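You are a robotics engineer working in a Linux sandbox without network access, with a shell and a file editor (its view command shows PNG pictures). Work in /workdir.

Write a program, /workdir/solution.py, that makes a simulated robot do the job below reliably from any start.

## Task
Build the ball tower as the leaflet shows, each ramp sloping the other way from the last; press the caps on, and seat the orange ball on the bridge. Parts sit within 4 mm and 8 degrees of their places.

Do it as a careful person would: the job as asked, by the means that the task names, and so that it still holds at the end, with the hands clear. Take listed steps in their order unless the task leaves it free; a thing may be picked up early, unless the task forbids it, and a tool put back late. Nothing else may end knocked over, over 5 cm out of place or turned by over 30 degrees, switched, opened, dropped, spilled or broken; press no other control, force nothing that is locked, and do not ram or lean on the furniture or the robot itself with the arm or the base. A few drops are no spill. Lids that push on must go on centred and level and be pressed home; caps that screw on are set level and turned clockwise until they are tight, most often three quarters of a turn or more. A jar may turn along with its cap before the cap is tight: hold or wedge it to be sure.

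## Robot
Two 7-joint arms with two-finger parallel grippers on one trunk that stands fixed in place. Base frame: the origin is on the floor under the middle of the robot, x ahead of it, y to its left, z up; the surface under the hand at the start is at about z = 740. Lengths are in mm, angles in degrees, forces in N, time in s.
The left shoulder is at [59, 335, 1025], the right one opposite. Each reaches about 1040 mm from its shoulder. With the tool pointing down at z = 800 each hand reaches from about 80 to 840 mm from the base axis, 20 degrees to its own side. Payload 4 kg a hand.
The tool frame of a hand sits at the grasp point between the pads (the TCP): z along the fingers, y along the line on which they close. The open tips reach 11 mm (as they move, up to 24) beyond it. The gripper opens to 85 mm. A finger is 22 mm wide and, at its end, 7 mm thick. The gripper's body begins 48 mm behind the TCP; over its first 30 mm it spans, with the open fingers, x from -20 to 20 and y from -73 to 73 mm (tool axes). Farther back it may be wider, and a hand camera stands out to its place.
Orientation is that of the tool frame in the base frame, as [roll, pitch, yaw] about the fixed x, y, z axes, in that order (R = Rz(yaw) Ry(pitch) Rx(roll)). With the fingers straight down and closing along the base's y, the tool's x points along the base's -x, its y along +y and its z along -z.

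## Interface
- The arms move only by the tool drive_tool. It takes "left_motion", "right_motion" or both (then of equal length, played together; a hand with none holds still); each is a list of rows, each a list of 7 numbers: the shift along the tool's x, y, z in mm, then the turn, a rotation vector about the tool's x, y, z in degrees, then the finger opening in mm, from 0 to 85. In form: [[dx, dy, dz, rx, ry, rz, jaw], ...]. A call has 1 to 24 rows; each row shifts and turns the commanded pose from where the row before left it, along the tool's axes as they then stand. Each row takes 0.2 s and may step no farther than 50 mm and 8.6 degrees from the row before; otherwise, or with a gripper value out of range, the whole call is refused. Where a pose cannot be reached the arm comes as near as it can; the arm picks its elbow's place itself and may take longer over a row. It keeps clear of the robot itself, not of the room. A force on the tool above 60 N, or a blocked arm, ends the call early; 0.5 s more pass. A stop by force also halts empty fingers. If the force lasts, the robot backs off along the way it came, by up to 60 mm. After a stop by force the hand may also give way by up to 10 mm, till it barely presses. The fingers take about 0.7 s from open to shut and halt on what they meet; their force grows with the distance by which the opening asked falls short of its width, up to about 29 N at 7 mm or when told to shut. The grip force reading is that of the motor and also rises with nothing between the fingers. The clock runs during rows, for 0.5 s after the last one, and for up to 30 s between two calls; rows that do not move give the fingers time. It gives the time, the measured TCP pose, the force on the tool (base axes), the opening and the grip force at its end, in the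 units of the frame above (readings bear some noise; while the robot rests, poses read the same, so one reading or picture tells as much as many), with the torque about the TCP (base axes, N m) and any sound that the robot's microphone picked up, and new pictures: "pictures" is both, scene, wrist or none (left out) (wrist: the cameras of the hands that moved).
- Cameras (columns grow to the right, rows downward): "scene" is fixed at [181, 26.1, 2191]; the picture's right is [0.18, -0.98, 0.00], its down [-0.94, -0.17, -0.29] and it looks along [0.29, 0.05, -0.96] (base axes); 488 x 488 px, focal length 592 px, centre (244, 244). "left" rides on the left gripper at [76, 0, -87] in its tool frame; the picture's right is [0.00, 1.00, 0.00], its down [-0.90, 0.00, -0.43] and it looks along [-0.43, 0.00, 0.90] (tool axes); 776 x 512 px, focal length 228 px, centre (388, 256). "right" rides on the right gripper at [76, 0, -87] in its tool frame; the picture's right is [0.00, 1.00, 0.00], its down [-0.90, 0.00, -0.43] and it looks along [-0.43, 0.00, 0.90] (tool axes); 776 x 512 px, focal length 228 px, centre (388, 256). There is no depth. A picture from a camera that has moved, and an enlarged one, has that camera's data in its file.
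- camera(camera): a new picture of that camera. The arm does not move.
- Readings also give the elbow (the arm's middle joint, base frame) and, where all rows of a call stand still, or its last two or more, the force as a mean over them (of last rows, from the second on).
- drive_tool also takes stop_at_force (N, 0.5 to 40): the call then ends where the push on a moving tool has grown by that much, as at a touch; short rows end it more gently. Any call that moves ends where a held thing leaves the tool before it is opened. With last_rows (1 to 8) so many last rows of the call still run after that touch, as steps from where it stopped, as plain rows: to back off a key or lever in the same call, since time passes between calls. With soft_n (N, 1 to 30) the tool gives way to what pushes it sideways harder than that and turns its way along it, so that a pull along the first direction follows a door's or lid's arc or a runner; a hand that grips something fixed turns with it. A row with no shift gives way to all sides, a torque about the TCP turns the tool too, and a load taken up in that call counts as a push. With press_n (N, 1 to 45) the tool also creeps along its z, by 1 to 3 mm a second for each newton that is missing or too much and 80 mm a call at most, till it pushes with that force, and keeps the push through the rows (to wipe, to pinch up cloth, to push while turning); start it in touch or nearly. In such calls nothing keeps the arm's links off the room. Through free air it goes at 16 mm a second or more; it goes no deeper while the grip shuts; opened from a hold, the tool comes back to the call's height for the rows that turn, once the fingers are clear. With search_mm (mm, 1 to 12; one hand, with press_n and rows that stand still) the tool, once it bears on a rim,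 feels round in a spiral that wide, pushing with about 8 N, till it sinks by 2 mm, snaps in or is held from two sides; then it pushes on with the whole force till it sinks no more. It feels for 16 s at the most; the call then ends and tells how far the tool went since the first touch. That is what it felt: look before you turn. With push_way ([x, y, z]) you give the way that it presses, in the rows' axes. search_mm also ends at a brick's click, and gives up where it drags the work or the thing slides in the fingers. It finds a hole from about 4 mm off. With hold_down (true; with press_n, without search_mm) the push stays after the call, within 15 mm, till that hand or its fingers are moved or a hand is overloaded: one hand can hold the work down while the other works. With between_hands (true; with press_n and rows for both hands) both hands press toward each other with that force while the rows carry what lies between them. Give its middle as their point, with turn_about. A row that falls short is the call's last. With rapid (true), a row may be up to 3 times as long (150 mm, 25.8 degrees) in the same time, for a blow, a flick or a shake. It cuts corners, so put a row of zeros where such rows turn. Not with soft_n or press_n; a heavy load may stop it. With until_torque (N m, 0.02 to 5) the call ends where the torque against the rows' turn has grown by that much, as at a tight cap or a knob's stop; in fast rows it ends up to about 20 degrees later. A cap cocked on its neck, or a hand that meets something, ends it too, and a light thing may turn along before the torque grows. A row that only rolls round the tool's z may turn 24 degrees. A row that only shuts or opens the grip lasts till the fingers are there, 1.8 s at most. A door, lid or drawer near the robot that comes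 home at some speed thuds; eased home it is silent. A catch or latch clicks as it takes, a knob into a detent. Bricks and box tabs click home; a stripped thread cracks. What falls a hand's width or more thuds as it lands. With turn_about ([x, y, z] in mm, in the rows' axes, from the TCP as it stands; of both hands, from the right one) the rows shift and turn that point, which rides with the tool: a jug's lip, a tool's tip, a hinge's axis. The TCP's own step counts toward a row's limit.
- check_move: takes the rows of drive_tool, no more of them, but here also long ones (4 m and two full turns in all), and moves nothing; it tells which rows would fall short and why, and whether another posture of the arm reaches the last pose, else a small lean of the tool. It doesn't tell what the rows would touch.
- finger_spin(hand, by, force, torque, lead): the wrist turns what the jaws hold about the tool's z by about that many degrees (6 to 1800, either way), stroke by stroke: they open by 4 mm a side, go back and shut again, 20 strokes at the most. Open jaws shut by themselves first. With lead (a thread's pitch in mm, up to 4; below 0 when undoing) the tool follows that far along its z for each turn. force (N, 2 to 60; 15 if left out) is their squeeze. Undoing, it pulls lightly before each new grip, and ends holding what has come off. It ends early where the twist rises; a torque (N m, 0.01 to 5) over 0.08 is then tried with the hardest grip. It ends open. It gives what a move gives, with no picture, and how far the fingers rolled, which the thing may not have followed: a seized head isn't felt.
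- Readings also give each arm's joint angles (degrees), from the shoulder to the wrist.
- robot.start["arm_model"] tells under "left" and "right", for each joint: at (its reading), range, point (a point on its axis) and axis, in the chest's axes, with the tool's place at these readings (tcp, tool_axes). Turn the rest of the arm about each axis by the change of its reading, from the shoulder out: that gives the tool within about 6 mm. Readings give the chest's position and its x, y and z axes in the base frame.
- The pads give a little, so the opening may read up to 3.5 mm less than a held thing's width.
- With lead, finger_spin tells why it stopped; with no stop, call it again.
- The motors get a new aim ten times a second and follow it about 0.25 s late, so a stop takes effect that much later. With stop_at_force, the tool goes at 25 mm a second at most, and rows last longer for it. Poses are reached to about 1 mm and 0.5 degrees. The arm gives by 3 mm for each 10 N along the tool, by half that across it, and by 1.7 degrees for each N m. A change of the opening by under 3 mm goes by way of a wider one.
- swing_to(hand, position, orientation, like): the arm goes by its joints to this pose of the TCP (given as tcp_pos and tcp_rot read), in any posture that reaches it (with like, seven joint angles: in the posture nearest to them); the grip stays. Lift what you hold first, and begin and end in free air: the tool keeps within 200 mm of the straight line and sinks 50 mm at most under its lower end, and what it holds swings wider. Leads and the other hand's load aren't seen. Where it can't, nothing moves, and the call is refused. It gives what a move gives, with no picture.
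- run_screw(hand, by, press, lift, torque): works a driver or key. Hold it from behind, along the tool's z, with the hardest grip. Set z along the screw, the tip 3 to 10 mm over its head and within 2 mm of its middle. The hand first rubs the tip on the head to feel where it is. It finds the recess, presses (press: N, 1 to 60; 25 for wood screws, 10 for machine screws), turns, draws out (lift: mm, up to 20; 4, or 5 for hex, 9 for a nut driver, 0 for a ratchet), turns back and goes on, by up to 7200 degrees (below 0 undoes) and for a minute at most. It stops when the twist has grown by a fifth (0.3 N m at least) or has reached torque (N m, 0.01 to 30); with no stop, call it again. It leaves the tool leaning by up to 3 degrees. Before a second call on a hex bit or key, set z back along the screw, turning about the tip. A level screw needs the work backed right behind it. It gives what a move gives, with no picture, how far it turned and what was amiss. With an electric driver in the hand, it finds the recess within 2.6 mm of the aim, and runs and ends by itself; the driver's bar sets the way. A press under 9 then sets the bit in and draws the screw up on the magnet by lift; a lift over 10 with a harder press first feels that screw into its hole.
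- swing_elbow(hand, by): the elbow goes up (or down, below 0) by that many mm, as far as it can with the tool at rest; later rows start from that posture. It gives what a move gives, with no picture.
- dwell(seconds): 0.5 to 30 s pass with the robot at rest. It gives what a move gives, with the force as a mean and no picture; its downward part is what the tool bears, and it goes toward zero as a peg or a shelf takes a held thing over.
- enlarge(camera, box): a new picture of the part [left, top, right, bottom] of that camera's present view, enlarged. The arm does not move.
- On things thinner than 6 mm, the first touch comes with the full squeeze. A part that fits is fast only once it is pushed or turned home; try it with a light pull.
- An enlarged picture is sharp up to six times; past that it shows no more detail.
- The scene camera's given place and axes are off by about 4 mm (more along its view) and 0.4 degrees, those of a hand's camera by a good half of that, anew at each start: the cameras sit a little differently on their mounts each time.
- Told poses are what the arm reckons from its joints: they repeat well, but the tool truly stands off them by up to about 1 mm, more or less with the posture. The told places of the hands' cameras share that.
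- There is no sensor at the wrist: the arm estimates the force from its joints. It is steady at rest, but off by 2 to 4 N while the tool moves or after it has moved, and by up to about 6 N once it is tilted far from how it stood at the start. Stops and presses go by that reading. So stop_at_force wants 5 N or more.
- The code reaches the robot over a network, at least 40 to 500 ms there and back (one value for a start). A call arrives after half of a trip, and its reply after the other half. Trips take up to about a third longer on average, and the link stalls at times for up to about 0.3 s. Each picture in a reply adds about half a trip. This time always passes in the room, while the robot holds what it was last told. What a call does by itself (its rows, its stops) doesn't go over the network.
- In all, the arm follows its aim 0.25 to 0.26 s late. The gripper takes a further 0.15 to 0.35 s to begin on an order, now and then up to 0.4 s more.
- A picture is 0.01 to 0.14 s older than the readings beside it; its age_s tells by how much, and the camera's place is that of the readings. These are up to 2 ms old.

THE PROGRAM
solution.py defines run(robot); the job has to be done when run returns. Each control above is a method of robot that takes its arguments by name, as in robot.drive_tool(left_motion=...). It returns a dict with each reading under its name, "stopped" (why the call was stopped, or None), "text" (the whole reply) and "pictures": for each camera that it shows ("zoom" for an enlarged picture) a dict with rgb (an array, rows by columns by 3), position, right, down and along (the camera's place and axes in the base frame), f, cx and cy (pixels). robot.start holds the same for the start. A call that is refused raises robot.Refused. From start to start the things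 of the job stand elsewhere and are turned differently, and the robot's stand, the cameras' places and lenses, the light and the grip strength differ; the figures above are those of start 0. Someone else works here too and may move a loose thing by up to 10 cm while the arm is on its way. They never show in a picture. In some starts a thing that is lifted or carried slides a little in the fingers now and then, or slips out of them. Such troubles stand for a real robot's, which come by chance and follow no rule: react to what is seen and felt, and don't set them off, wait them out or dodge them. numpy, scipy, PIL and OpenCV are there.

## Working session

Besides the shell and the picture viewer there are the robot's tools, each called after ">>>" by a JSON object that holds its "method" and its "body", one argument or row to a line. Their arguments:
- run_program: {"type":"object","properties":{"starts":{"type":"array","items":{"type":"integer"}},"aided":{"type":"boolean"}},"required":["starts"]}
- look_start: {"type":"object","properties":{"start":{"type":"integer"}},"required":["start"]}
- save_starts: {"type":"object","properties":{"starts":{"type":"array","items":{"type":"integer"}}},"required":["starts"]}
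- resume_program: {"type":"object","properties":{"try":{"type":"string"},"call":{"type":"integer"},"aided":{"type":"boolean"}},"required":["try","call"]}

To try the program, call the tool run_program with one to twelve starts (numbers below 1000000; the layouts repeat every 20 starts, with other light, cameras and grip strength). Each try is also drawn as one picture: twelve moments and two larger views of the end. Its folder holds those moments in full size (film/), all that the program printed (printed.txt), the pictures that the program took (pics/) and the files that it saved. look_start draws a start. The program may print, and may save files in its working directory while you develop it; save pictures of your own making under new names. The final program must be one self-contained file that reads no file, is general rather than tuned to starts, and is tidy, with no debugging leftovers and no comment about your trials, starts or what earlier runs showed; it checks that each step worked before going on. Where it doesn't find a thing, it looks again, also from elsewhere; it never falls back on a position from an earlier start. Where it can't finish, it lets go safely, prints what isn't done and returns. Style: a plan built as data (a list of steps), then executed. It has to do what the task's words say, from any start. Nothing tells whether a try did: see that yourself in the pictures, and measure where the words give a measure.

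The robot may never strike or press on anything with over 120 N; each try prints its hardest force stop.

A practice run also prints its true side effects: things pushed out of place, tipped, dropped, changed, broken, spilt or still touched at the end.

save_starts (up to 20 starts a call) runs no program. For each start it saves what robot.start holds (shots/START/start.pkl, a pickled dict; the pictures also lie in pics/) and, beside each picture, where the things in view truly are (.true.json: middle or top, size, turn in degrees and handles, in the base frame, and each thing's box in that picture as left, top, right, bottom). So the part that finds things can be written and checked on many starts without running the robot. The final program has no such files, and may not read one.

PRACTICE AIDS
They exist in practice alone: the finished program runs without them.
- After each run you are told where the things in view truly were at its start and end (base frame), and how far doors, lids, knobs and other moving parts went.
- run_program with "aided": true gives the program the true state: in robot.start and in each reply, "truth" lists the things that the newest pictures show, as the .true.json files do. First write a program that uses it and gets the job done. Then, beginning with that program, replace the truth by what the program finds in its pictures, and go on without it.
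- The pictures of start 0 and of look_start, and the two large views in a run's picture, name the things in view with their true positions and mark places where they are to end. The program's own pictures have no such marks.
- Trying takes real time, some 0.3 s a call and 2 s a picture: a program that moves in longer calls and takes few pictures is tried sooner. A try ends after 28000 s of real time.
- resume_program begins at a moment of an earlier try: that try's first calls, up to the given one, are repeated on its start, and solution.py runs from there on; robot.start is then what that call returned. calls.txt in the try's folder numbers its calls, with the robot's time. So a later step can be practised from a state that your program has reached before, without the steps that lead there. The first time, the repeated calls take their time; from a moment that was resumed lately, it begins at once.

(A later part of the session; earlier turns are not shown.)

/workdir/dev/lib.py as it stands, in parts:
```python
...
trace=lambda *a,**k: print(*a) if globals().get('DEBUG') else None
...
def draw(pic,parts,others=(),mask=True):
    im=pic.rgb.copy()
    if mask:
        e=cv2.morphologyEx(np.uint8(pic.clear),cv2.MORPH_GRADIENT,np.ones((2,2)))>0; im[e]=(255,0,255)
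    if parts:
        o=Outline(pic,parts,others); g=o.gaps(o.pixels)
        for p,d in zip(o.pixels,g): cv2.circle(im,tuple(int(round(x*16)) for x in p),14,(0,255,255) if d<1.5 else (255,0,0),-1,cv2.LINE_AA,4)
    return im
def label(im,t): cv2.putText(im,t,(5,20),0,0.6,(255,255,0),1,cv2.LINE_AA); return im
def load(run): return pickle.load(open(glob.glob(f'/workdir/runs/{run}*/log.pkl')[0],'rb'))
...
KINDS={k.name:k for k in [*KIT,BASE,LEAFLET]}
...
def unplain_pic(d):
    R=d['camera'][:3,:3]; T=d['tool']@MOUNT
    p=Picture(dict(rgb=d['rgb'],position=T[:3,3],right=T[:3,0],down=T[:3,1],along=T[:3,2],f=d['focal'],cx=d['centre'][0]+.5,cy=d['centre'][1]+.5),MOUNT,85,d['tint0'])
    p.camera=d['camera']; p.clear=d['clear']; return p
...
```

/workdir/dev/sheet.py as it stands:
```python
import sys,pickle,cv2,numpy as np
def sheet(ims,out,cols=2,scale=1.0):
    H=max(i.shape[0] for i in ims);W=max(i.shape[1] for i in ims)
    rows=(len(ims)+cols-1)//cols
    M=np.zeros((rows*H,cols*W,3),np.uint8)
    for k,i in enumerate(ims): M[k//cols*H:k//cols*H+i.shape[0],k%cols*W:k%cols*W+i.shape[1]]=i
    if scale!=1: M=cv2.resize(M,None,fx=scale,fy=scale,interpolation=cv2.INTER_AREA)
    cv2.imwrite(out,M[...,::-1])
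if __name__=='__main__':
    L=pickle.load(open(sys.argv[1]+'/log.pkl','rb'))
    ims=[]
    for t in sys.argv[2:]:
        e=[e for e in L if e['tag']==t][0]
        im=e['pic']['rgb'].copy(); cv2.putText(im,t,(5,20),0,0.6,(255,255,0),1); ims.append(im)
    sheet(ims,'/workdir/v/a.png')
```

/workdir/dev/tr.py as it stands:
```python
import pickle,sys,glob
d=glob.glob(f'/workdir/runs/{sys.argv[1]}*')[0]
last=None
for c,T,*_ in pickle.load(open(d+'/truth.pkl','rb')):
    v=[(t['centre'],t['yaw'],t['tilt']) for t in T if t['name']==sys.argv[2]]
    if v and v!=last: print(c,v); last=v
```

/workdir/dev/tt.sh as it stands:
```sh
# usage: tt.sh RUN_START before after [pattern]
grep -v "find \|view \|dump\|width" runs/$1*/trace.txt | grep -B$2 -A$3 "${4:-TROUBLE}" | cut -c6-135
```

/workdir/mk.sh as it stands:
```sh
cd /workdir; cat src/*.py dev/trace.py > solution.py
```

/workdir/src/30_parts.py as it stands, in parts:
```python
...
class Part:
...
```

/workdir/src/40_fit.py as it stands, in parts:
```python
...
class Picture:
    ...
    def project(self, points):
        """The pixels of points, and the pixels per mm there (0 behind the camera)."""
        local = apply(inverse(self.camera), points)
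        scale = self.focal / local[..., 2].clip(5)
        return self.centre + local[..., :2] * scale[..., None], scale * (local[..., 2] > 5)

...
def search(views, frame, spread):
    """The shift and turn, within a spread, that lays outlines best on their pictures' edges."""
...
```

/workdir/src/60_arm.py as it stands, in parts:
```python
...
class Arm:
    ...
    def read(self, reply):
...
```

View /workdir/v/b.png

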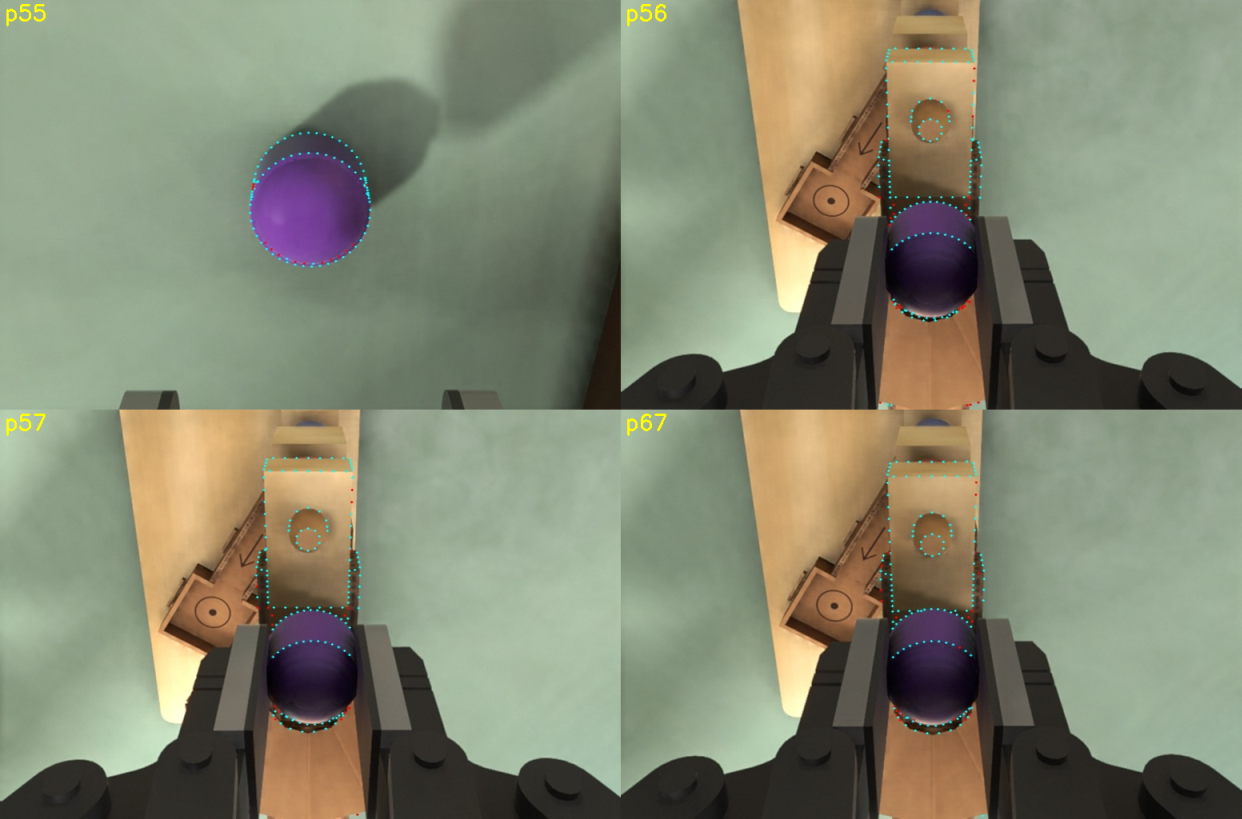

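```bash
cd /workdir && sh dev/tt.sh 016_start152 4 0; echo; sh dev/tt.sh 016_start157 3 0; echo; sh dev/tt.sh 016_start156 7 0 | head -75
```

```text
c80 placed [-0.4 -0.1 -1.5 -0.   0.3  0. ] off 1.5 0.98 [p9]
c80 STEP 3 yellow pillar right [ 885.7 -110.9] cost 4.6 [ 45. -45.   0.] [ 94.5 -45.   -0. ] 32.0 39.0 
c82 pick yellow pillar [-0.9  0.6 -0.1] match 0.99 [p10]
c88   ! drive_tool stopped in row 1 (right hand): the held thing left the tool; the commanded  None 
c90 TROUBLE the right arm stopped: stopped in row 1 (right hand): the held thing left the tool; the commanded pose is now the meas

c268 down False [-0.2 -0.7  0.5 -0.1  0.  -0.1] [-0.4  0.8  2.7] 28.7 
c272 placed [-0.2 -0.  -0.2 -1.  -0.4 -0. ] off 1.3 0.97 [p50]
c272 STEP 11 blue pillar right [ 835.7 -137.9] cost 2.3 [ 30. -30.  -0.] [ 34.5 -30.   -0. ] 39.0 39.0 
c275 pick blue pillar [-2.9  1.9  0. ] match 0.01 [p51]
c275 TROUBLE the blue pillar is not where it was 

c352 placed [ 0.5  0.2 -0.7 -0.  -0.2  0. ] off 0.8 0.97 [p69]
c352 STEP 13 cap left [791.3 464.8] cost 2.0 [ -0. -15.   0.] [-25.5 -15.   -0. ] 37.0 37.0 
c354 pick cap [ 0.2  1.9 -0.2] match 0.96 [p70]
c361 held [ 0.  -0.1 -1.4 -0.   0.9 -0. ] 0.42 
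c365 TROUBLE the cap does not sit well in the fingers 

c253 placed [-0.3 -0.6 -0.6  0.6 -0.1  0. ] off 1.2 0.86 [p44]
c253 STEP 11 blue pillar right [ 868.8 -286.9] cost 2.4 [ 15. -30.  -0.] [ 21.3 -30.   -0. ] 39.0 39.0 
c256 pick blue pillar [ 0.6 -0.8 -0.2] match 0.96 [p45]
c260 TROUBLE the fingers missed the blue pillar 

c94 pick ramp [-0.4  0.1 -0.3] match 0.95 [p13]
c101 held [ 0.1  0.3 -0.9 -0.  -0.4 -0. ] 0.92 
c101 seat [-0.3  0.1 -0. ] 0.96 [p14]
c102 down False [-0.2  0.4  0.8 -0.   0.3  0.2] [-0.5  0.2  0.5] 28.8 
c106 placed [ 0.8 -0.2 -0.4 -0.4 -0.1 -0.1] off 1.2 0.93 [p15]
c106 STEP 5 blue pillar right [ 671.3 -246. ] cost 0.1 [30. -0. -0.] [27.3  0.  -0. ] 39.0 39.0 
c109 pick blue pillar [ 0.1 -0.2  0. ] match 0.00 [p16]
c109 TROUBLE the blue pillar is not where it was 

c325 down False [ 1.  -0.4  1.   0.   0.  -0.2] [1.1 0.4 2. ] 20.4 
c326   ! drive_tool  snap 
c326 press 15 [ 1.2 -0.   2.1  0.1  0.4  0. ] [-1.9  2.  13.8] 2 
c331 placed [ 0.8  0.6 -0.8 -0.3 -0.   0. ] off 1.3 1.00 [p64]
c331 STEP 14 ball left [651.9 274.9] cost 0.3 [-15.   0.   0.] [-17.8   0.   -0. ] 35.0 35.0 
c333 pick ball [ 0.4  0.2 -0.1] match 0.97 [p65]
c340 held [ 0.   0.  -1.6 -0.  -0.  -0. ] 0.30 
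c344 TROUBLE the ball does not sit well in the fingers 
c362 audit base [436.   67.  739.3] 0.91 
c362 audit 13 cap 0.00 [ 0.  0.  0. -0. -0. -0.] 
c363 audit 13 cap 0.00 [ 0.  0.  0. -0. -0. -0.] 
c363 audit 13 cap 0.95 [-1.1 -0.5 -1.2 -0.  -0.   0. ] 
c363 audit 2 run-out 0.84 [-0.2 -0.4  1.  -0.2  0.1 -0.2] 
c363 audit 2 catch pad 0.85 [-0.3 -0.1  0.1  0.1 -0.1  0.2] 
c363 stock 2 19 
c363 TROUBLE no cap is to be seen 

c376 audit 2 catch pad 0.87 [-0.5 -0.3 -0.   0.   0.1  0.2] 
c376   hint cap [ 315.   60. 1001.] 0.0 0.85 
c376   hint cap [291.  51. 961.] 0.0 0.66 
c383   recognise cap [306.5  55.2 960. ] 0 1 0.53 [p72]
c383   recognise cap [306.5  55.2 960. ] 0 1 0.53 [p73]
c383   recognise cap [306.5  55.2 960. ] 0 1 0.53 [p74]
c383 stock 2 19 
c383 TROUBLE no cap is to be seen 
c399 audit base [435.6  66.9 739.3] 0.90 
c399 audit 13 cap 0.88 [-1.6 -0.5 -1.3 -0.1 -0.  -0. ] 
c399 audit 2 run-out 0.86 [-0.2 -0.2  1.1 -0.4  0.2 -0.4] 
c399 audit 2 catch pad 0.88 [-0.6 -0.6  0.7  0.1  0.   0. ] 
c399 stock 2 19 
c399 TROUBLE no cap is to be seen 

c421   recognise cap [313.   59.7 997. ] 0 1 0.90 [p89]
c421 stock 3 19 
c421 STEP 13 cap left [312.8  59.7] cost 0.5 [-15.    1.   -0.3] [-17.9   0.   -0. ] 37.0 37.0 
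c423 pick cap [-0.3  0.2 -0.8] match 0.92 [p96]
c430 held [-0.1 -0.5 -0.7 -0.  -0.2 -0. ] 0.86 
c430 seat [ 5.7 -2.6 -0.1] 0.18 [p97]
c430 seat [-11.6   4.9   0. ] 0.26 [p98]
c434 TROUBLE the seat of the cap is not where it was 

c458 stock 3 19 
c458 STEP 0 cap left [313.3  59.1] cost 19.0 [ 0.1 40.  -0. ] [-90.  -50.1   0. ] 37.0 37.0 
c460 pick cap [-0.2  0.2  0.7] match 0.86 [p108]
c468 held [ 0.2 -0.1  1.8  0.   0.4  0. ] 0.67 
c469 down False [ 1.4 -0.5 -0.3 -0.1  0.3 -0.1] [ 0.5 -0.4  2.4] 20.8 
c470   ! drive_tool  thud 
c473 placed [-2.3 -8.2  5.9 -0.  -0.  -3.5] off 10.4 0.45 [p109]
c473 TROUBLE the cap does not sit where it should 
```

View /workdir/v/a.png

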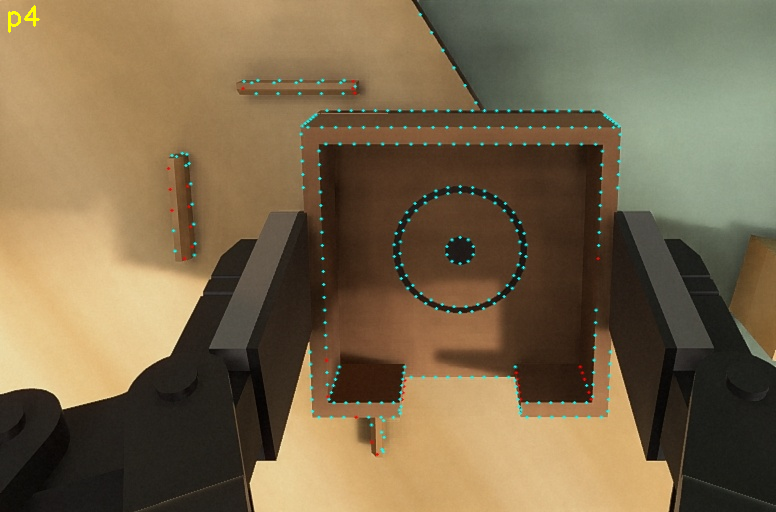

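```bash
cd /workdir && cat > dev/t19.py <<'E'
exec(open('/workdir/dev/lib.py').read())
import os
rows=[]
for d in sorted(glob.glob('/workdir/runs/01[5-9]*')):
    for l in open(d+'/trace.txt'):
        m=re.search(r' c(\d+) held .*\] (\S+)',l)
        if m and float(m[2])<0.8: rows.append((d,int(m[1]),float(m[2])))
ims=[]
for d,c,s in sorted(rows,key=lambda r:r[2])[:12]:
    p,(k,h)=pickle.load(open(f'{d}/d{c:03d}.pkl','rb')); p=unplain_pic(p); part=Part(KINDS[k],p.tool@h)
    im=draw(p,[part],mask=False); c0=p.project(part.middle)[0].astype(int).clip((130,130),(646,382))
    ims.append(label(im[c0[1]-130:c0[1]+130,c0[0]-130:c0[0]+130].copy(),f'{d[-3:]} c{c} {s}'))
print(len(rows),[(r[0][-3:],r[2]) for r in rows])
sheet(ims,'/workdir/v/a.png',cols=4,scale=1)
E
python3 dev/t19.py
```

```text
12 [('142', 0.78), ('148', 0.67), ('148', 0.76), ('150', 0.78), ('153', 0.79), ('152', 0.42), ('154', 0.73), ('156', 0.3), ('156', 0.67), ('157', 0.75), ('157', 0.76), ('159', 0.68)]
```

View /workdir/v/a.png

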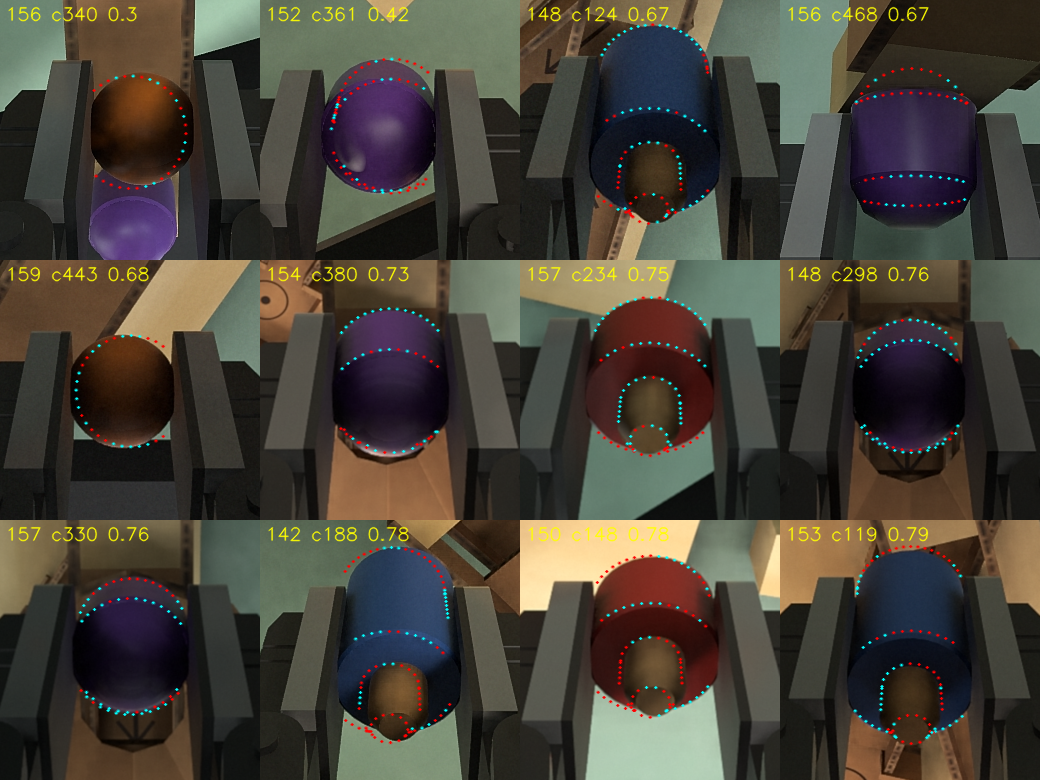

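```bash
cd /workdir && python3 dev/tr.py 016_start157 'blue pillar' | cut -c1-200 | awk '$1>245 && $1<290'; grep "c2[5-6]. width" runs/016_start157/trace.txt; sh dev/tt.sh 016_start159 9 0 | grep -v "audit [2-9] \|audit base" | head -64
```

```text
257 [([834.0, -359.0, 760.0], -21.0, 0), ([584.0, 127.0, 832.0], 167.0, 0), ([398.0, -8.0, 875.0], 160.0, 0), ([583.0, 128.0, 919.0], -151.0, 0)]
282 [([834.0, -358.0, 760.0], -21.0, 1), ([584.0, 127.0, 832.0], 167.0, 0), ([398.0, -8.0, 875.0], 160.0, 0), ([583.0, 128.0, 919.0], -151.0, 0)]
284 [([833.0, -359.0, 810.0], -21.0, 1), ([584.0, 127.0, 832.0], 167.0, 0), ([398.0, -8.0, 875.0], 160.0, 0), ([583.0, 128.0, 919.0], -151.0, 0)]
285 [([370.0, -18.0, 994.0], 0.0, 1), ([584.0, 127.0, 832.0], 167.0, 0), ([398.0, -8.0, 875.0], 160.0, 0), ([583.0, 128.0, 919.0], -151.0, 0)]
286 [([370.0, -19.0, 994.0], 0.0, 1), ([584.0, 127.0, 832.0], 167.0, 0), ([398.0, -8.0, 875.0], 160.0, 0), ([583.0, 128.0, 919.0], -151.0, 0)]
287 [([398.0, -10.0, 963.0], 0.0, 1), ([584.0, 127.0, 832.0], 167.0, 0), ([398.0, -8.0, 875.0], 160.0, 0), ([583.0, 128.0, 919.0], -151.0, 0)]
288 [([398.0, -10.0, 963.0], 0.0, 0), ([584.0, 127.0, 832.0], 167.0, 0), ([398.0, -8.0, 875.0], 160.0, 0), ([583.0, 128.0, 919.0], -151.0, 0)]
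 801 c260 width 0.0 
c48 effort ball [651.8 353.8 749.1] 0.28789057848424343 
c48 STEP 2 catch pad left [691.3  44.5] cost 3.5 [75.  0. -0.] [-61.7   0.    0. ] 72.0 72.0 
c50 pick catch pad [-0.6 -0.5 -0. ] match 0.99 [p3]
c57 held [ 0.1  0.  -0.6  0.   0.   0.1] 0.99 
c57 seat [-0.2 -0.1 -0.1] 0.77 [p4]
c58 down False [ 0.3  0.6  0.5 -0.2  0.1 -0.1] [0.3 0.4 0.4] 56.0 
c62 placed [ 0.1 -0.4 -0.5  0.1  0.1  0.1] off 0.7 0.95 [p5]
c62 STEP 2 run-out left [685.5 259.7] cost 2.8 [-126.3   -0.     0. ] [-61.7   0.    0. ] 45.0 45.0 
c64 pick run-out [-12.1   6.3   0. ] match 0.08 [p6]
c64 TROUBLE the run-out is not where it was 

c211 down False [ 0.1  0.5  1.  -0.2  0.   0. ] [0.3 1.3 1.1] 22.8 
c215 placed [ 0.  -0.4 -2.1  0.  -0.   0. ] off 2.1 1.00 [p39]
c215 STEP 8 ramp left [ 520.4 -124.3] cost 1.5 [-93.3  -0.   -0. ] [-29.8   0.    0. ] 38.0 45.0 
c219 pick ramp [-0.6  0.   0.6] match 0.96 [p40]
c226 held [ 0.1  0.7 -0.3 -0.  -0.2  0.2] 0.90 
c226 seat [ 0.1 -0.7 -0.3] 0.93 [p41]
c227 down False [ 0.5  0.5  0.8  0.1  0.2 -0.1] [-0.2 -0.4  2.6] 28.8 
c231 placed [-0.4  0.  -1.4  0.2  0.3 -0.1] off 2.1 0.94 [p42]
c231 STEP 9 blue pillar right [686.2 -41.7] cost 1.4 [ 15. -15.  -0.] [ 60.2 -15.    0. ] 39.0 39.0 
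c233 TROUBLE the right arm stopped: out of reach 

c250   recognise ramp [432.7 272.1 768.6] -30 172 0.52 [p44]
c250   recognise ramp [432.7 272.1 768.6] -30 172 0.52 [p45]
c257   recognise ramp [482.7 242.4 762.1] -29 169 0.36 [p46]
c257   recognise ramp [482.7 242.4 762.1] -29 169 0.36 [p47]
c257   recognise ramp [482.7 242.4 762.1] -29 169 0.36 [p48]
c264   recognise ramp [375.3 151.3 808.1] -30 96 0.20 [p49]
c264   recognise ramp [375.3 151.3 808.1] -30 96 0.20 [p50]
c264   recognise ramp [375.3 151.3 808.1] -30 96 0.20 [p51]
c264 stock 5 12 
c264 TROUBLE no blue pillar is to be seen 

c334 placed [ 0.2  0.3 -0.  -0.   0.   0. ] off 0.4 0.94 [p69]
c334 STEP 11 blue pillar left [379.8  68.3] cost 0.2 [-30.   0.  -0.] [-29.7   0.   -0. ] 39.0 39.0 
c336 pick blue pillar [ 0.2 -0.2  0.3] match 0.97 [p70]
c343 held [-0.2 -0.1 -0.1 -0.   0.3 -0. ] 0.88 
c343 seat [-0.1 -0.2 -0.3] 0.91 [p71]
c344 down False [-0.4 -0.   1.4 -0.2  0.  -0.2] [-0.9 -0.8  2.9] 22.8 
c348 placed [ 0.3  0.3 -0.7 -0.5 -0.1  0. ] off 0.8 0.98 [p72]
c348 STEP 11 red pillar right [ 572.7 -264.1] cost 3.2 [ 75. -15.   0.] [ 60.3 -15.   -0. ] 39.0 39.0 
c351 pick red pillar [-0.3 -0.5 -0.1] match 0.95 [p73]
c360 TROUBLE the right arm finds no clear way 

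c429   ! drive_tool  snap 
c429 press 15 [ 1.3 -0.5  0.6  0.   0.5  0.2] [-0.9 -0.2 12.9] 2 
c434 placed [-0.2  0.2 -0.9  0.1  0.   0. ] off 1.0 1.00 [p89]
c434 STEP 14 ball left [651.9 353.7] cost 0.3 [0. 0. 0.] [ 0.3  0.  -0. ] 35.0 35.0 
c436 pick ball [-0.7 -0.4  0.2] match 0.85 [p90]
c443 held [-10.3   0.7 -18.    0.1   6.1  -0. ] 0.68 
c443 seat [ 0.   0.7 -0.5] 0.88 [p91]
c444 down False [-0.1 -0.   1.9  0.2 -0.  -0.3] [-0.3 -0.1  2. ] 18.8 
c448 placed [ 1.9 -4.3 -0.8  0.   0.   0. ] off 4.8 0.40 [p92]
c448 TROUBLE the ball does not sit where it should 

c462   hint ball [402. 245. 881.] 0.0 0.73 
c462   hint ball [375. 248. 861.] 0.0 0.67 
c462   hint ball [324. 278. 751.] 0.0 0.37 
c462   hint ball [300. 269. 751.] 0.0 0.31 
c462   hint ball [342. 254. 811.] 0.0 0.29 
c468   recognise ball [ 467.9  229.  1000.6] 0 0 0.96 [p93]
c468   recognise ball [ 467.9  229.  1000.6] 0 0 0.96 [p94]
c468   recognise ball [ 467.9  229.  1000.6] 0 0 0.96 [p95]
c468 stock 2 19 
```

```bash
cd /workdir && python3 - <<'E'
import glob,re,numpy as np
V={}
for d in sorted(glob.glob('/workdir/runs/01[4-6]*')):
    for l in open(d+'/trace.txt'):
        m=re.search(r'STEP \d+ (.*) (left|right)',l)
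        if m: k=m[1]
        m=re.search(r' c(\d+) held \[(.*?)\] (\S+)',l)
        if m:
            v=np.array(m[2].split(),float); V.setdefault(k.split()[-1],[]).append(np.r_[v,float(m[3])])
            if np.abs(v[[0,2]]).max()>1.7 or abs(v[4])>1.2: print(d[-12:],k,m[1],v,m[3])
np.set_printoptions(precision=2,suppress=True)
for k,v in V.items(): print(k,len(v),np.median(v,0),1.48*np.median(np.abs(v-np.median(v,0)),0))
E
sed -n '/c231 STEP/,/c264 stock/p' runs/016_start159/trace.txt | grep -v "find \|view \[" | cut -c6-120 | head -24; sed -n '228,250p' runs/016_start159/calls.txt | tr '\n' ';'
```

```text
014_start140 cap 45 [-0.1  0.6  2.  -0.  -0.1 -0. ] 1.00
014_start140 yellow pillar 128 [-1.9  0.5  2.6  0.   0.5  0.1] 0.88
014_start140 red pillar 234 [-0.7 -0.2  1.8 -0.  -0.9  0. ] 0.87
014_start140 cap 387 [-1.6  0.3 -1.9 -0.  -0.2 -0. ] 0.56
014_start140 cap 393 [ 2.5  0.1  1.2 -0.1  0.4  0. ] 0.30
014_start141 blue pillar 129 [ 0.1 -0.5 -0.2  0.  -1.5 -0. ] 0.77
014_start142 run-out 64 [-0.4 -0.2  2.8  0.1 -0.1  0.1] 0.90
014_start142 yellow pillar 102 [ 7.5 -0.2 11.7  0.1 -2.6 -0.1] 0.47
014_start142 yellow pillar 108 [-8.1  0.2  8.7 -0.   0.4 -0.1] 0.86
014_start148 red pillar 146 [-1.6  0.1  3.3  0.  -1.2 -0. ] 0.81
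014_start148 cap 346 [-0.7 -0.   2.2  0.  -0.2 -0. ] 0.90
014_start149 red pillar 196 [-0.4 -0.2  0.2  0.  -2.   0. ] 0.86
015_start142 catch pad 46 [-0.1 -0.4 -4.1 -0.  -1.  -0. ] 0.96
015_start142 blue pillar 231 [ 0.2 -0.3 -3.  -0.   0.6  0. ] 0.95
015_start142 blue pillar 276 [ 0.2 -0.2 -2.5  0.  -0.1 -0. ] 0.98
015_start148 yellow pillar 96 [-1.6 -0.8 -1.9  0.3 -0.6 -0. ] 0.90
015_start148 red pillar 139 [-1.2  0.1 -2.9 -0.   0.8 -0. ] 0.88
015_start150 red pillar 234 [-2.4  0.1 -1.9  0.   1.2 -0. ] 0.81
015_start153 yellow pillar 73 [-2.6  0.4 -2.7 -0.2 -0.6 -0. ] 0.93
015_start153 red pillar 133 [-1.5  0.6 -1.   0.   1.4 -0. ] 0.87
015_start153 blue pillar 205 [-1.6 -0.1 -2.1 -0.  -0.6 -0. ] 0.90
015_start153 red pillar 219 [-0.4  0.7 -1.8 -0.  -0.  -0. ] 0.93
016_start152 yellow pillar 75 [ 0.5 -0.1 -3.4  0.1 -0.1 -0. ] 0.95
016_start152 ramp 267 [-0.4 -0.2 -9.3  0.1  9.3 -0.1] 0.94
016_start152 cap 392 [-0.4  0.9  4.1  0.   1.2 -0. ] 0.85
016_start154 yellow pillar 92 [-1.9 -0.6 -2.3  0.1 -0.5 -0. ] 0.90
016_start154 cap 290 [ 2.   0.1  3.6 -0.   0.4  0. ] 0.85
016_start154 cap 335 [ 1.8  0.   2.7  0.   0.4 -0. ] 0.83
016_start154 cap 396 [-1.   1.3 -2.4  0.1  1.  -0. ] 0.85
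016_start156 cap 468 [ 0.2 -0.1  1.8  0.   0.4  0. ] 0.67
016_start157 bridge 316 [ 0.1 -0.2 -3.5  0.   0.8  0.1] 0.80
016_start158 red pillar 145 [-0.8 -0.8 -1.8  0.   0.9  0. ] 0.91
016_start159 bridge 397 [ 0.4 -0.5 -6.  -0.  -0.9  0. ] 0.84
016_start159 cap 411 [ 1.5 -0.3  1.8 -0.   0.4 -0. ] 0.88
016_start159 ball 443 [-10.3   0.7 -18.    0.1   6.1  -0. ] 0.68
cap 59 [0.  0.  0.  0.  0.1 0.  0.9] [0.15 0.44 0.89 0.   0.3  0.   0.07]
pad 22 [ 0.    0.05 -0.25  0.    0.    0.    0.96] [0.3  0.3  0.37 0.   0.15 0.15 0.02]
run-out 20 [ 0.2   0.   -0.25  0.    0.1   0.    0.89] [0.3  0.52 0.44 0.   0.15 0.15 0.02]
pillar 199 [-0.2  -0.1  -0.2   0.    0.1   0.    0.92] [0.3  0.44 0.74 0.   0.44 0.   0.04]
ramp 76 [ 0.1  0.  -0.3  0.  -0.1  0.   0.9] [0.3  0.44 0.59 0.   0.3  0.15 0.04]
bridge 19 [ 0.2   0.1  -0.3   0.   -0.1   0.    0.87] [0.3  0.59 0.44 0.   0.15 0.   0.01]
ball 22 [ 0.  -0.1  0.   0.   0.   0.   1. ] [0.15 0.59 0.59 0.   0.07 0.   0.  ]
c231 STEP 9 blue pillar right [686.2 -41.7] cost 1.4 [ 15. -15.  -0.] [ 60.2 -15.    0. ] 39.0 39.0 
c233 TROUBLE the right arm stopped: out of reach 
c244 dump 
c244 audit base [396.9 217.3 740.9] 0.93 
c244 audit 8 ramp 0.91 [ 0.9  0.3 -0.1 -0.4 -0.1 -0.2] 
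c244 audit 2 run-out 0.88 [-0.8 -0.6 -0.4  0.1  0.1  0.2] 
c244 audit 2 catch pad 0.94 [ 0.6 -0.5 -0.1 -0.  -0.1  0.2] 
c244   hint ramp [441. 266. 775.] 330.0 0.61 
c244   hint ramp [495. 233. 775.] 150.0 0.57 
c244   hint ramp [390. 170. 810.] 150.0 0.54 
c244   hint ramp [360. 188. 810.] 150.0 0.49 
c244   hint ramp [420. 170. 850.] 150.0 0.49 
c244   hint ramp [456. 149. 850.] 150.0 0.45 
c250   recognise ramp [432.7 272.1 768.6] -30 172 0.52 [p43]
c250   recognise ramp [432.7 272.1 768.6] -30 172 0.52 [p44]
c250   recognise ramp [432.7 272.1 768.6] -30 172 0.52 [p45]
c250   dump 
c257   recognise ramp [482.7 242.4 762.1] -29 169 0.36 [p46]
c257   recognise ramp [482.7 242.4 762.1] -29 169 0.36 [p47]
c257   recognise ramp [482.7 242.4 762.1] -29 169 0.36 [p48]
c257   dump 
c264   recognise ramp [375.3 151.3 808.1] -30 96 0.20 [p49]
c264   recognise ramp [375.3 151.3 808.1] -30 96 0.20 [p50]
c264   recognise ramp [375.3 151.3 808.1] -30 96 0.20 [p51]
228 498.3 s drive_tool;229 499.3 s drive_tool;230 501.0 s drive_tool;231 501.3 s enlarge;232 506.0 s drive_tool;233 510.4 s drive_tool;234 511.6 s drive_tool;235 512.6 s drive_tool;236 513.7 s drive_tool;237 517.1 s drive_tool;238 519.6 s swing_elbow;239 523.1 s drive_tool;240 523.3 s enlarge;241 525.2 s drive_tool;242 525.4 s enlarge;243 527.7 s drive_tool;244 527.9 s enlarge;245 535.2 s drive_tool;246 535.3 s enlarge;247 538.9 s drive_tool;248 539.1 s enlarge;249 542.7 s drive_tool;250 542.8 s enlarge;
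```

```bash
cd /workdir && python3 - <<'E'
import pickle,numpy as np
L=pickle.load(open('/workdir/runs/016_start159/truth.pkl','rb'))
for c,T,r in L:
    if c in (231,232,233,236,237) or 348<=c<=362: print(c,r['right_tcp_pos'],r['right_tcp_rot'],r['left_tcp_pos'],r['right_grip_width'])
E
cat > solution.py <<'E'
def run(robot):
    s = robot.start
    print(s['text'][:700])
    print(s['right_joint angles'], s['left_joint angles'])
E
```

```text
Traceback (most recent call last):
  File "<stdin>", line 4, in <module>
KeyError: 'right_tcp_pos'
```

>>> {"method": "resume_program", "body": {
  "try": "016_start159",
  "call": 233
}}

```text
start 159: the program ran to its end; ended at 510 s after 0 calls; force stops 0; side effects: none; picture: runs/017_start159/film.png
truly, at the start (base frame, mm): tower base middle [396.0, 217.0, 755.0], turned -30.0 degrees; run-out middle [685.0, 259.0, 754.0], turned 54.0 degrees; catch pad middle [691.0, 44.0, 749.0], turned 75.0 degrees; yellow pillar middle [628.0, -162.0, 764.0], turned -1.0 degrees; yellow pillar middle [321.0, -188.0, 764.0], turned -11.0 degrees; tower ramp middle [518.0, 572.0, 759.0], turned -91.0 degrees; blue pillar middle [403.0, -152.0, 760.0], turned -112.0 degrees; red pillar middle [653.0, 117.0, 753.0], turned -100.0 degrees; tower ramp middle [520.0, -125.0, 759.0], turned -93.0 degrees; blue pillar middle [686.0, -42.0, 760.0], turned 33.0 degrees; red pillar middle [573.0, -265.0, 753.0], turned -158.0 degrees; tower ramp middle [640.0, 518.0, 759.0], turned -66.0 degrees; blue pillar middle [604.0, 104.0, 760.0], turned 102.0 degrees; red pillar middle [696.0, -191.0, 753.0], turned -148.0 degrees; tower ramp middle [572.0, -100.0, 759.0], turned 90.0 degrees; blue pillar middle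 [765.0, -126.0, 760.0], turned -110.0 degrees
truly, at the end (base frame, mm): tower base middle [396.0, 217.0, 755.0], turned -30.0 degrees; run-out middle [374.0, 254.0, 774.0], turned 118.0 degrees; catch pad middle [416.0, 174.0, 769.0], turned -62.0 degrees; yellow pillar middle [319.0, 313.0, 784.0], turned 61.0 degrees; yellow pillar middle [519.0, 199.0, 784.0], turned -11.0 degrees; tower ramp middle [420.0, 256.0, 861.0], turned 150.0 degrees; blue pillar middle [520.0, 199.0, 876.0], turned -111.0 degrees; red pillar middle [519.0, 199.0, 839.0], turned -101.0 degrees; tower ramp middle [420.0, 256.0, 905.0], turned -30.0 degrees; blue pillar middle [686.0, -42.0, 760.0], turned 33.0 degrees; red pillar middle [573.0, -265.0, 753.0], turned -158.0 degrees; tower ramp middle [419.0, 256.0, 817.0], turned -30.0 degrees; blue pillar middle [320.0, 313.0, 832.0], turned 102.0 degrees; red pillar middle [696.0, -191.0, 753.0], turned -148.0 degrees; tower ramp middle [572.0, -100.0, 759.0], turned 90.0 degrees; blue pillar middle [765.0, -126.0, 760.0], turned -110.0 degrees
time: 510.4
left_tcp_pos: [370.0, 479.8, 1110.7]
left_tcp_rot: [-180.0, 0.2, -0.2]
left_contact_force: [-2.1, 0.1, 1.3]
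left_torque: [-0.22, -0.37, -0.09]
left_grip_width: 44.8
left_finger_force: 0.0
left_joint angles: [-42.3, 5.1, -18.2, 89.6, 1.7, 85.8, 24.3]
left_elbow: [81.9, 357.9, 1444.1]
right_tcp_pos: [594.6, -81.4, 1151.8]
right_tcp_rot: [-179.8, -15.1, 14.9]
right_contact_force: [0.5, -0.2, 2.7]
right_torque: [0.03, 0.28, 0.11]
right_grip_width: 38.8
right_finger_force: 0.0
right_joint angles: [175.4, -45.2, 94.3, 52.9, 59.6, 100.5, -37.1]
right_elbow: [354.0, -342.0, 1325.9]
right hand out of reach, approached as far as the arm can: row 15 (row 15: joint 1 at its end (1 is at the 
[175.4, -45.2, 94.3, 52.9, 59.6, 100.5, -37.1] [-42.3, 5.1, -18.2, 89.6, 1.7, 85.8, 24.3]
```

```bash
cd /workdir && sh mk.sh && sed -n '/c90 TROUBLE/,/STEP 4/p' runs/016_start152/trace.txt | grep -v "find \|view \[\|audit [2-9b]\|dump" | cut -c6-140 | head -30; python3 dev/tr.py 016_start152 'yellow pillar' | cut -c1-120 | sed -n '6,14p'; sed -n '/c448 TROUBLE/,$p' runs/016_start159/trace.txt | grep "audit 13\|hint cap\|recognise cap" | cut -c6-100 | uniq -w 30 | head -12
```

```text
c90 TROUBLE the right arm stopped: stopped in row 1 (right hand): the held thing left the tool; the commanded pose is now the measured 
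c106 stock 18 4 
c106 STEP 3 yellow pillar right [ 885.8 -111.2] cost 4.4 [ 45. -45.   0.] [ 94.5 -45.   -0. ] 32.0 39.0 
c109 pick yellow pillar [-1.2  0.5 -0.1] match 0.98 [p17]
c113 width 22.4 
c116 held [ 1.2 -0.1 -0.3  0.1  0.1  0. ] 0.92 
c116 seat [-1.  -0.1 -0.3] 0.97 [p18]
c117 down False [-0.  -0.1  0.2 -0.1  0.1  0.1] [-1.4 -2.5  3.6] 22.4 
c121 placed [ 0.1  0.3 -1.6 -0.1  0.   0. ] off 1.7 0.96 [p19]
c121 STEP 4 ramp right [ 578.9 -245.7] cost 1.0 [93.1  0.   0. ] [109.5   0.   -0. ] 45.0 45.0 
85 [([445.0, -9.0, 784.0], 15.0, 0), ([885.0, -110.0, 764.0], 37.0, 0)]
87 [([445.0, -9.0, 784.0], 15.0, 0), ([885.0, -110.0, 764.0], 35.0, 0)]
114 [([445.0, -9.0, 784.0], 15.0, 0), ([885.0, -110.0, 815.0], 35.0, 0)]
115 [([445.0, -9.0, 784.0], 15.0, 0), ([372.0, 161.0, 827.0], 85.0, 0)]
117 [([445.0, -9.0, 784.0], 15.0, 0), ([368.0, 207.0, 784.0], 84.0, 0)]
131 [([445.0, -10.0, 784.0], 16.0, 0), ([368.0, 207.0, 784.0], 85.0, 0)]
145 [([445.0, -10.0, 784.0], 16.0, 1), ([368.0, 207.0, 784.0], 85.0, 0)]
146 [([445.0, -10.0, 784.0], 16.0, 0), ([368.0, 207.0, 784.0], 85.0, 0)]
194 [([445.0, -10.0, 784.0], 16.0, 0), ([368.0, 207.0, 784.0], 85.0, 1)]
c461 audit 13 cap 0.99 [-0.1 -0.1 -0.2 -0.  -0.   0. ] 
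c461 audit 13 cap 0.00 [-0. -0.  0. -0. -0.  0.] 
c462 audit 13 cap 0.00 [-0. -0.  0. -0. -0.  0.] 
c480 audit 13 cap 1.00 [-0.6  0.6 -0.6 -0.   0.   0. ] 
c480   hint cap [ 321.  314. 1001.] 0.0 0.83 
c480   hint cap [294. 335. 971.] 0.0 0.60 
c480   hint cap [270. 350. 941.] 0.0 0.39 
c480   hint cap [258. 287. 901.] 0.0 0.38 
c480   hint cap [249. 365. 901.] 0.0 0.32 
c480   hint cap [282. 299. 931.] 0.0 0.31 
c487   recognise cap [310.3 322.2 962.8] -211 92 0.35 [p100]
c493   recognise cap [254.3 356.7 941.3] -116 142 0.17 [p103]
```

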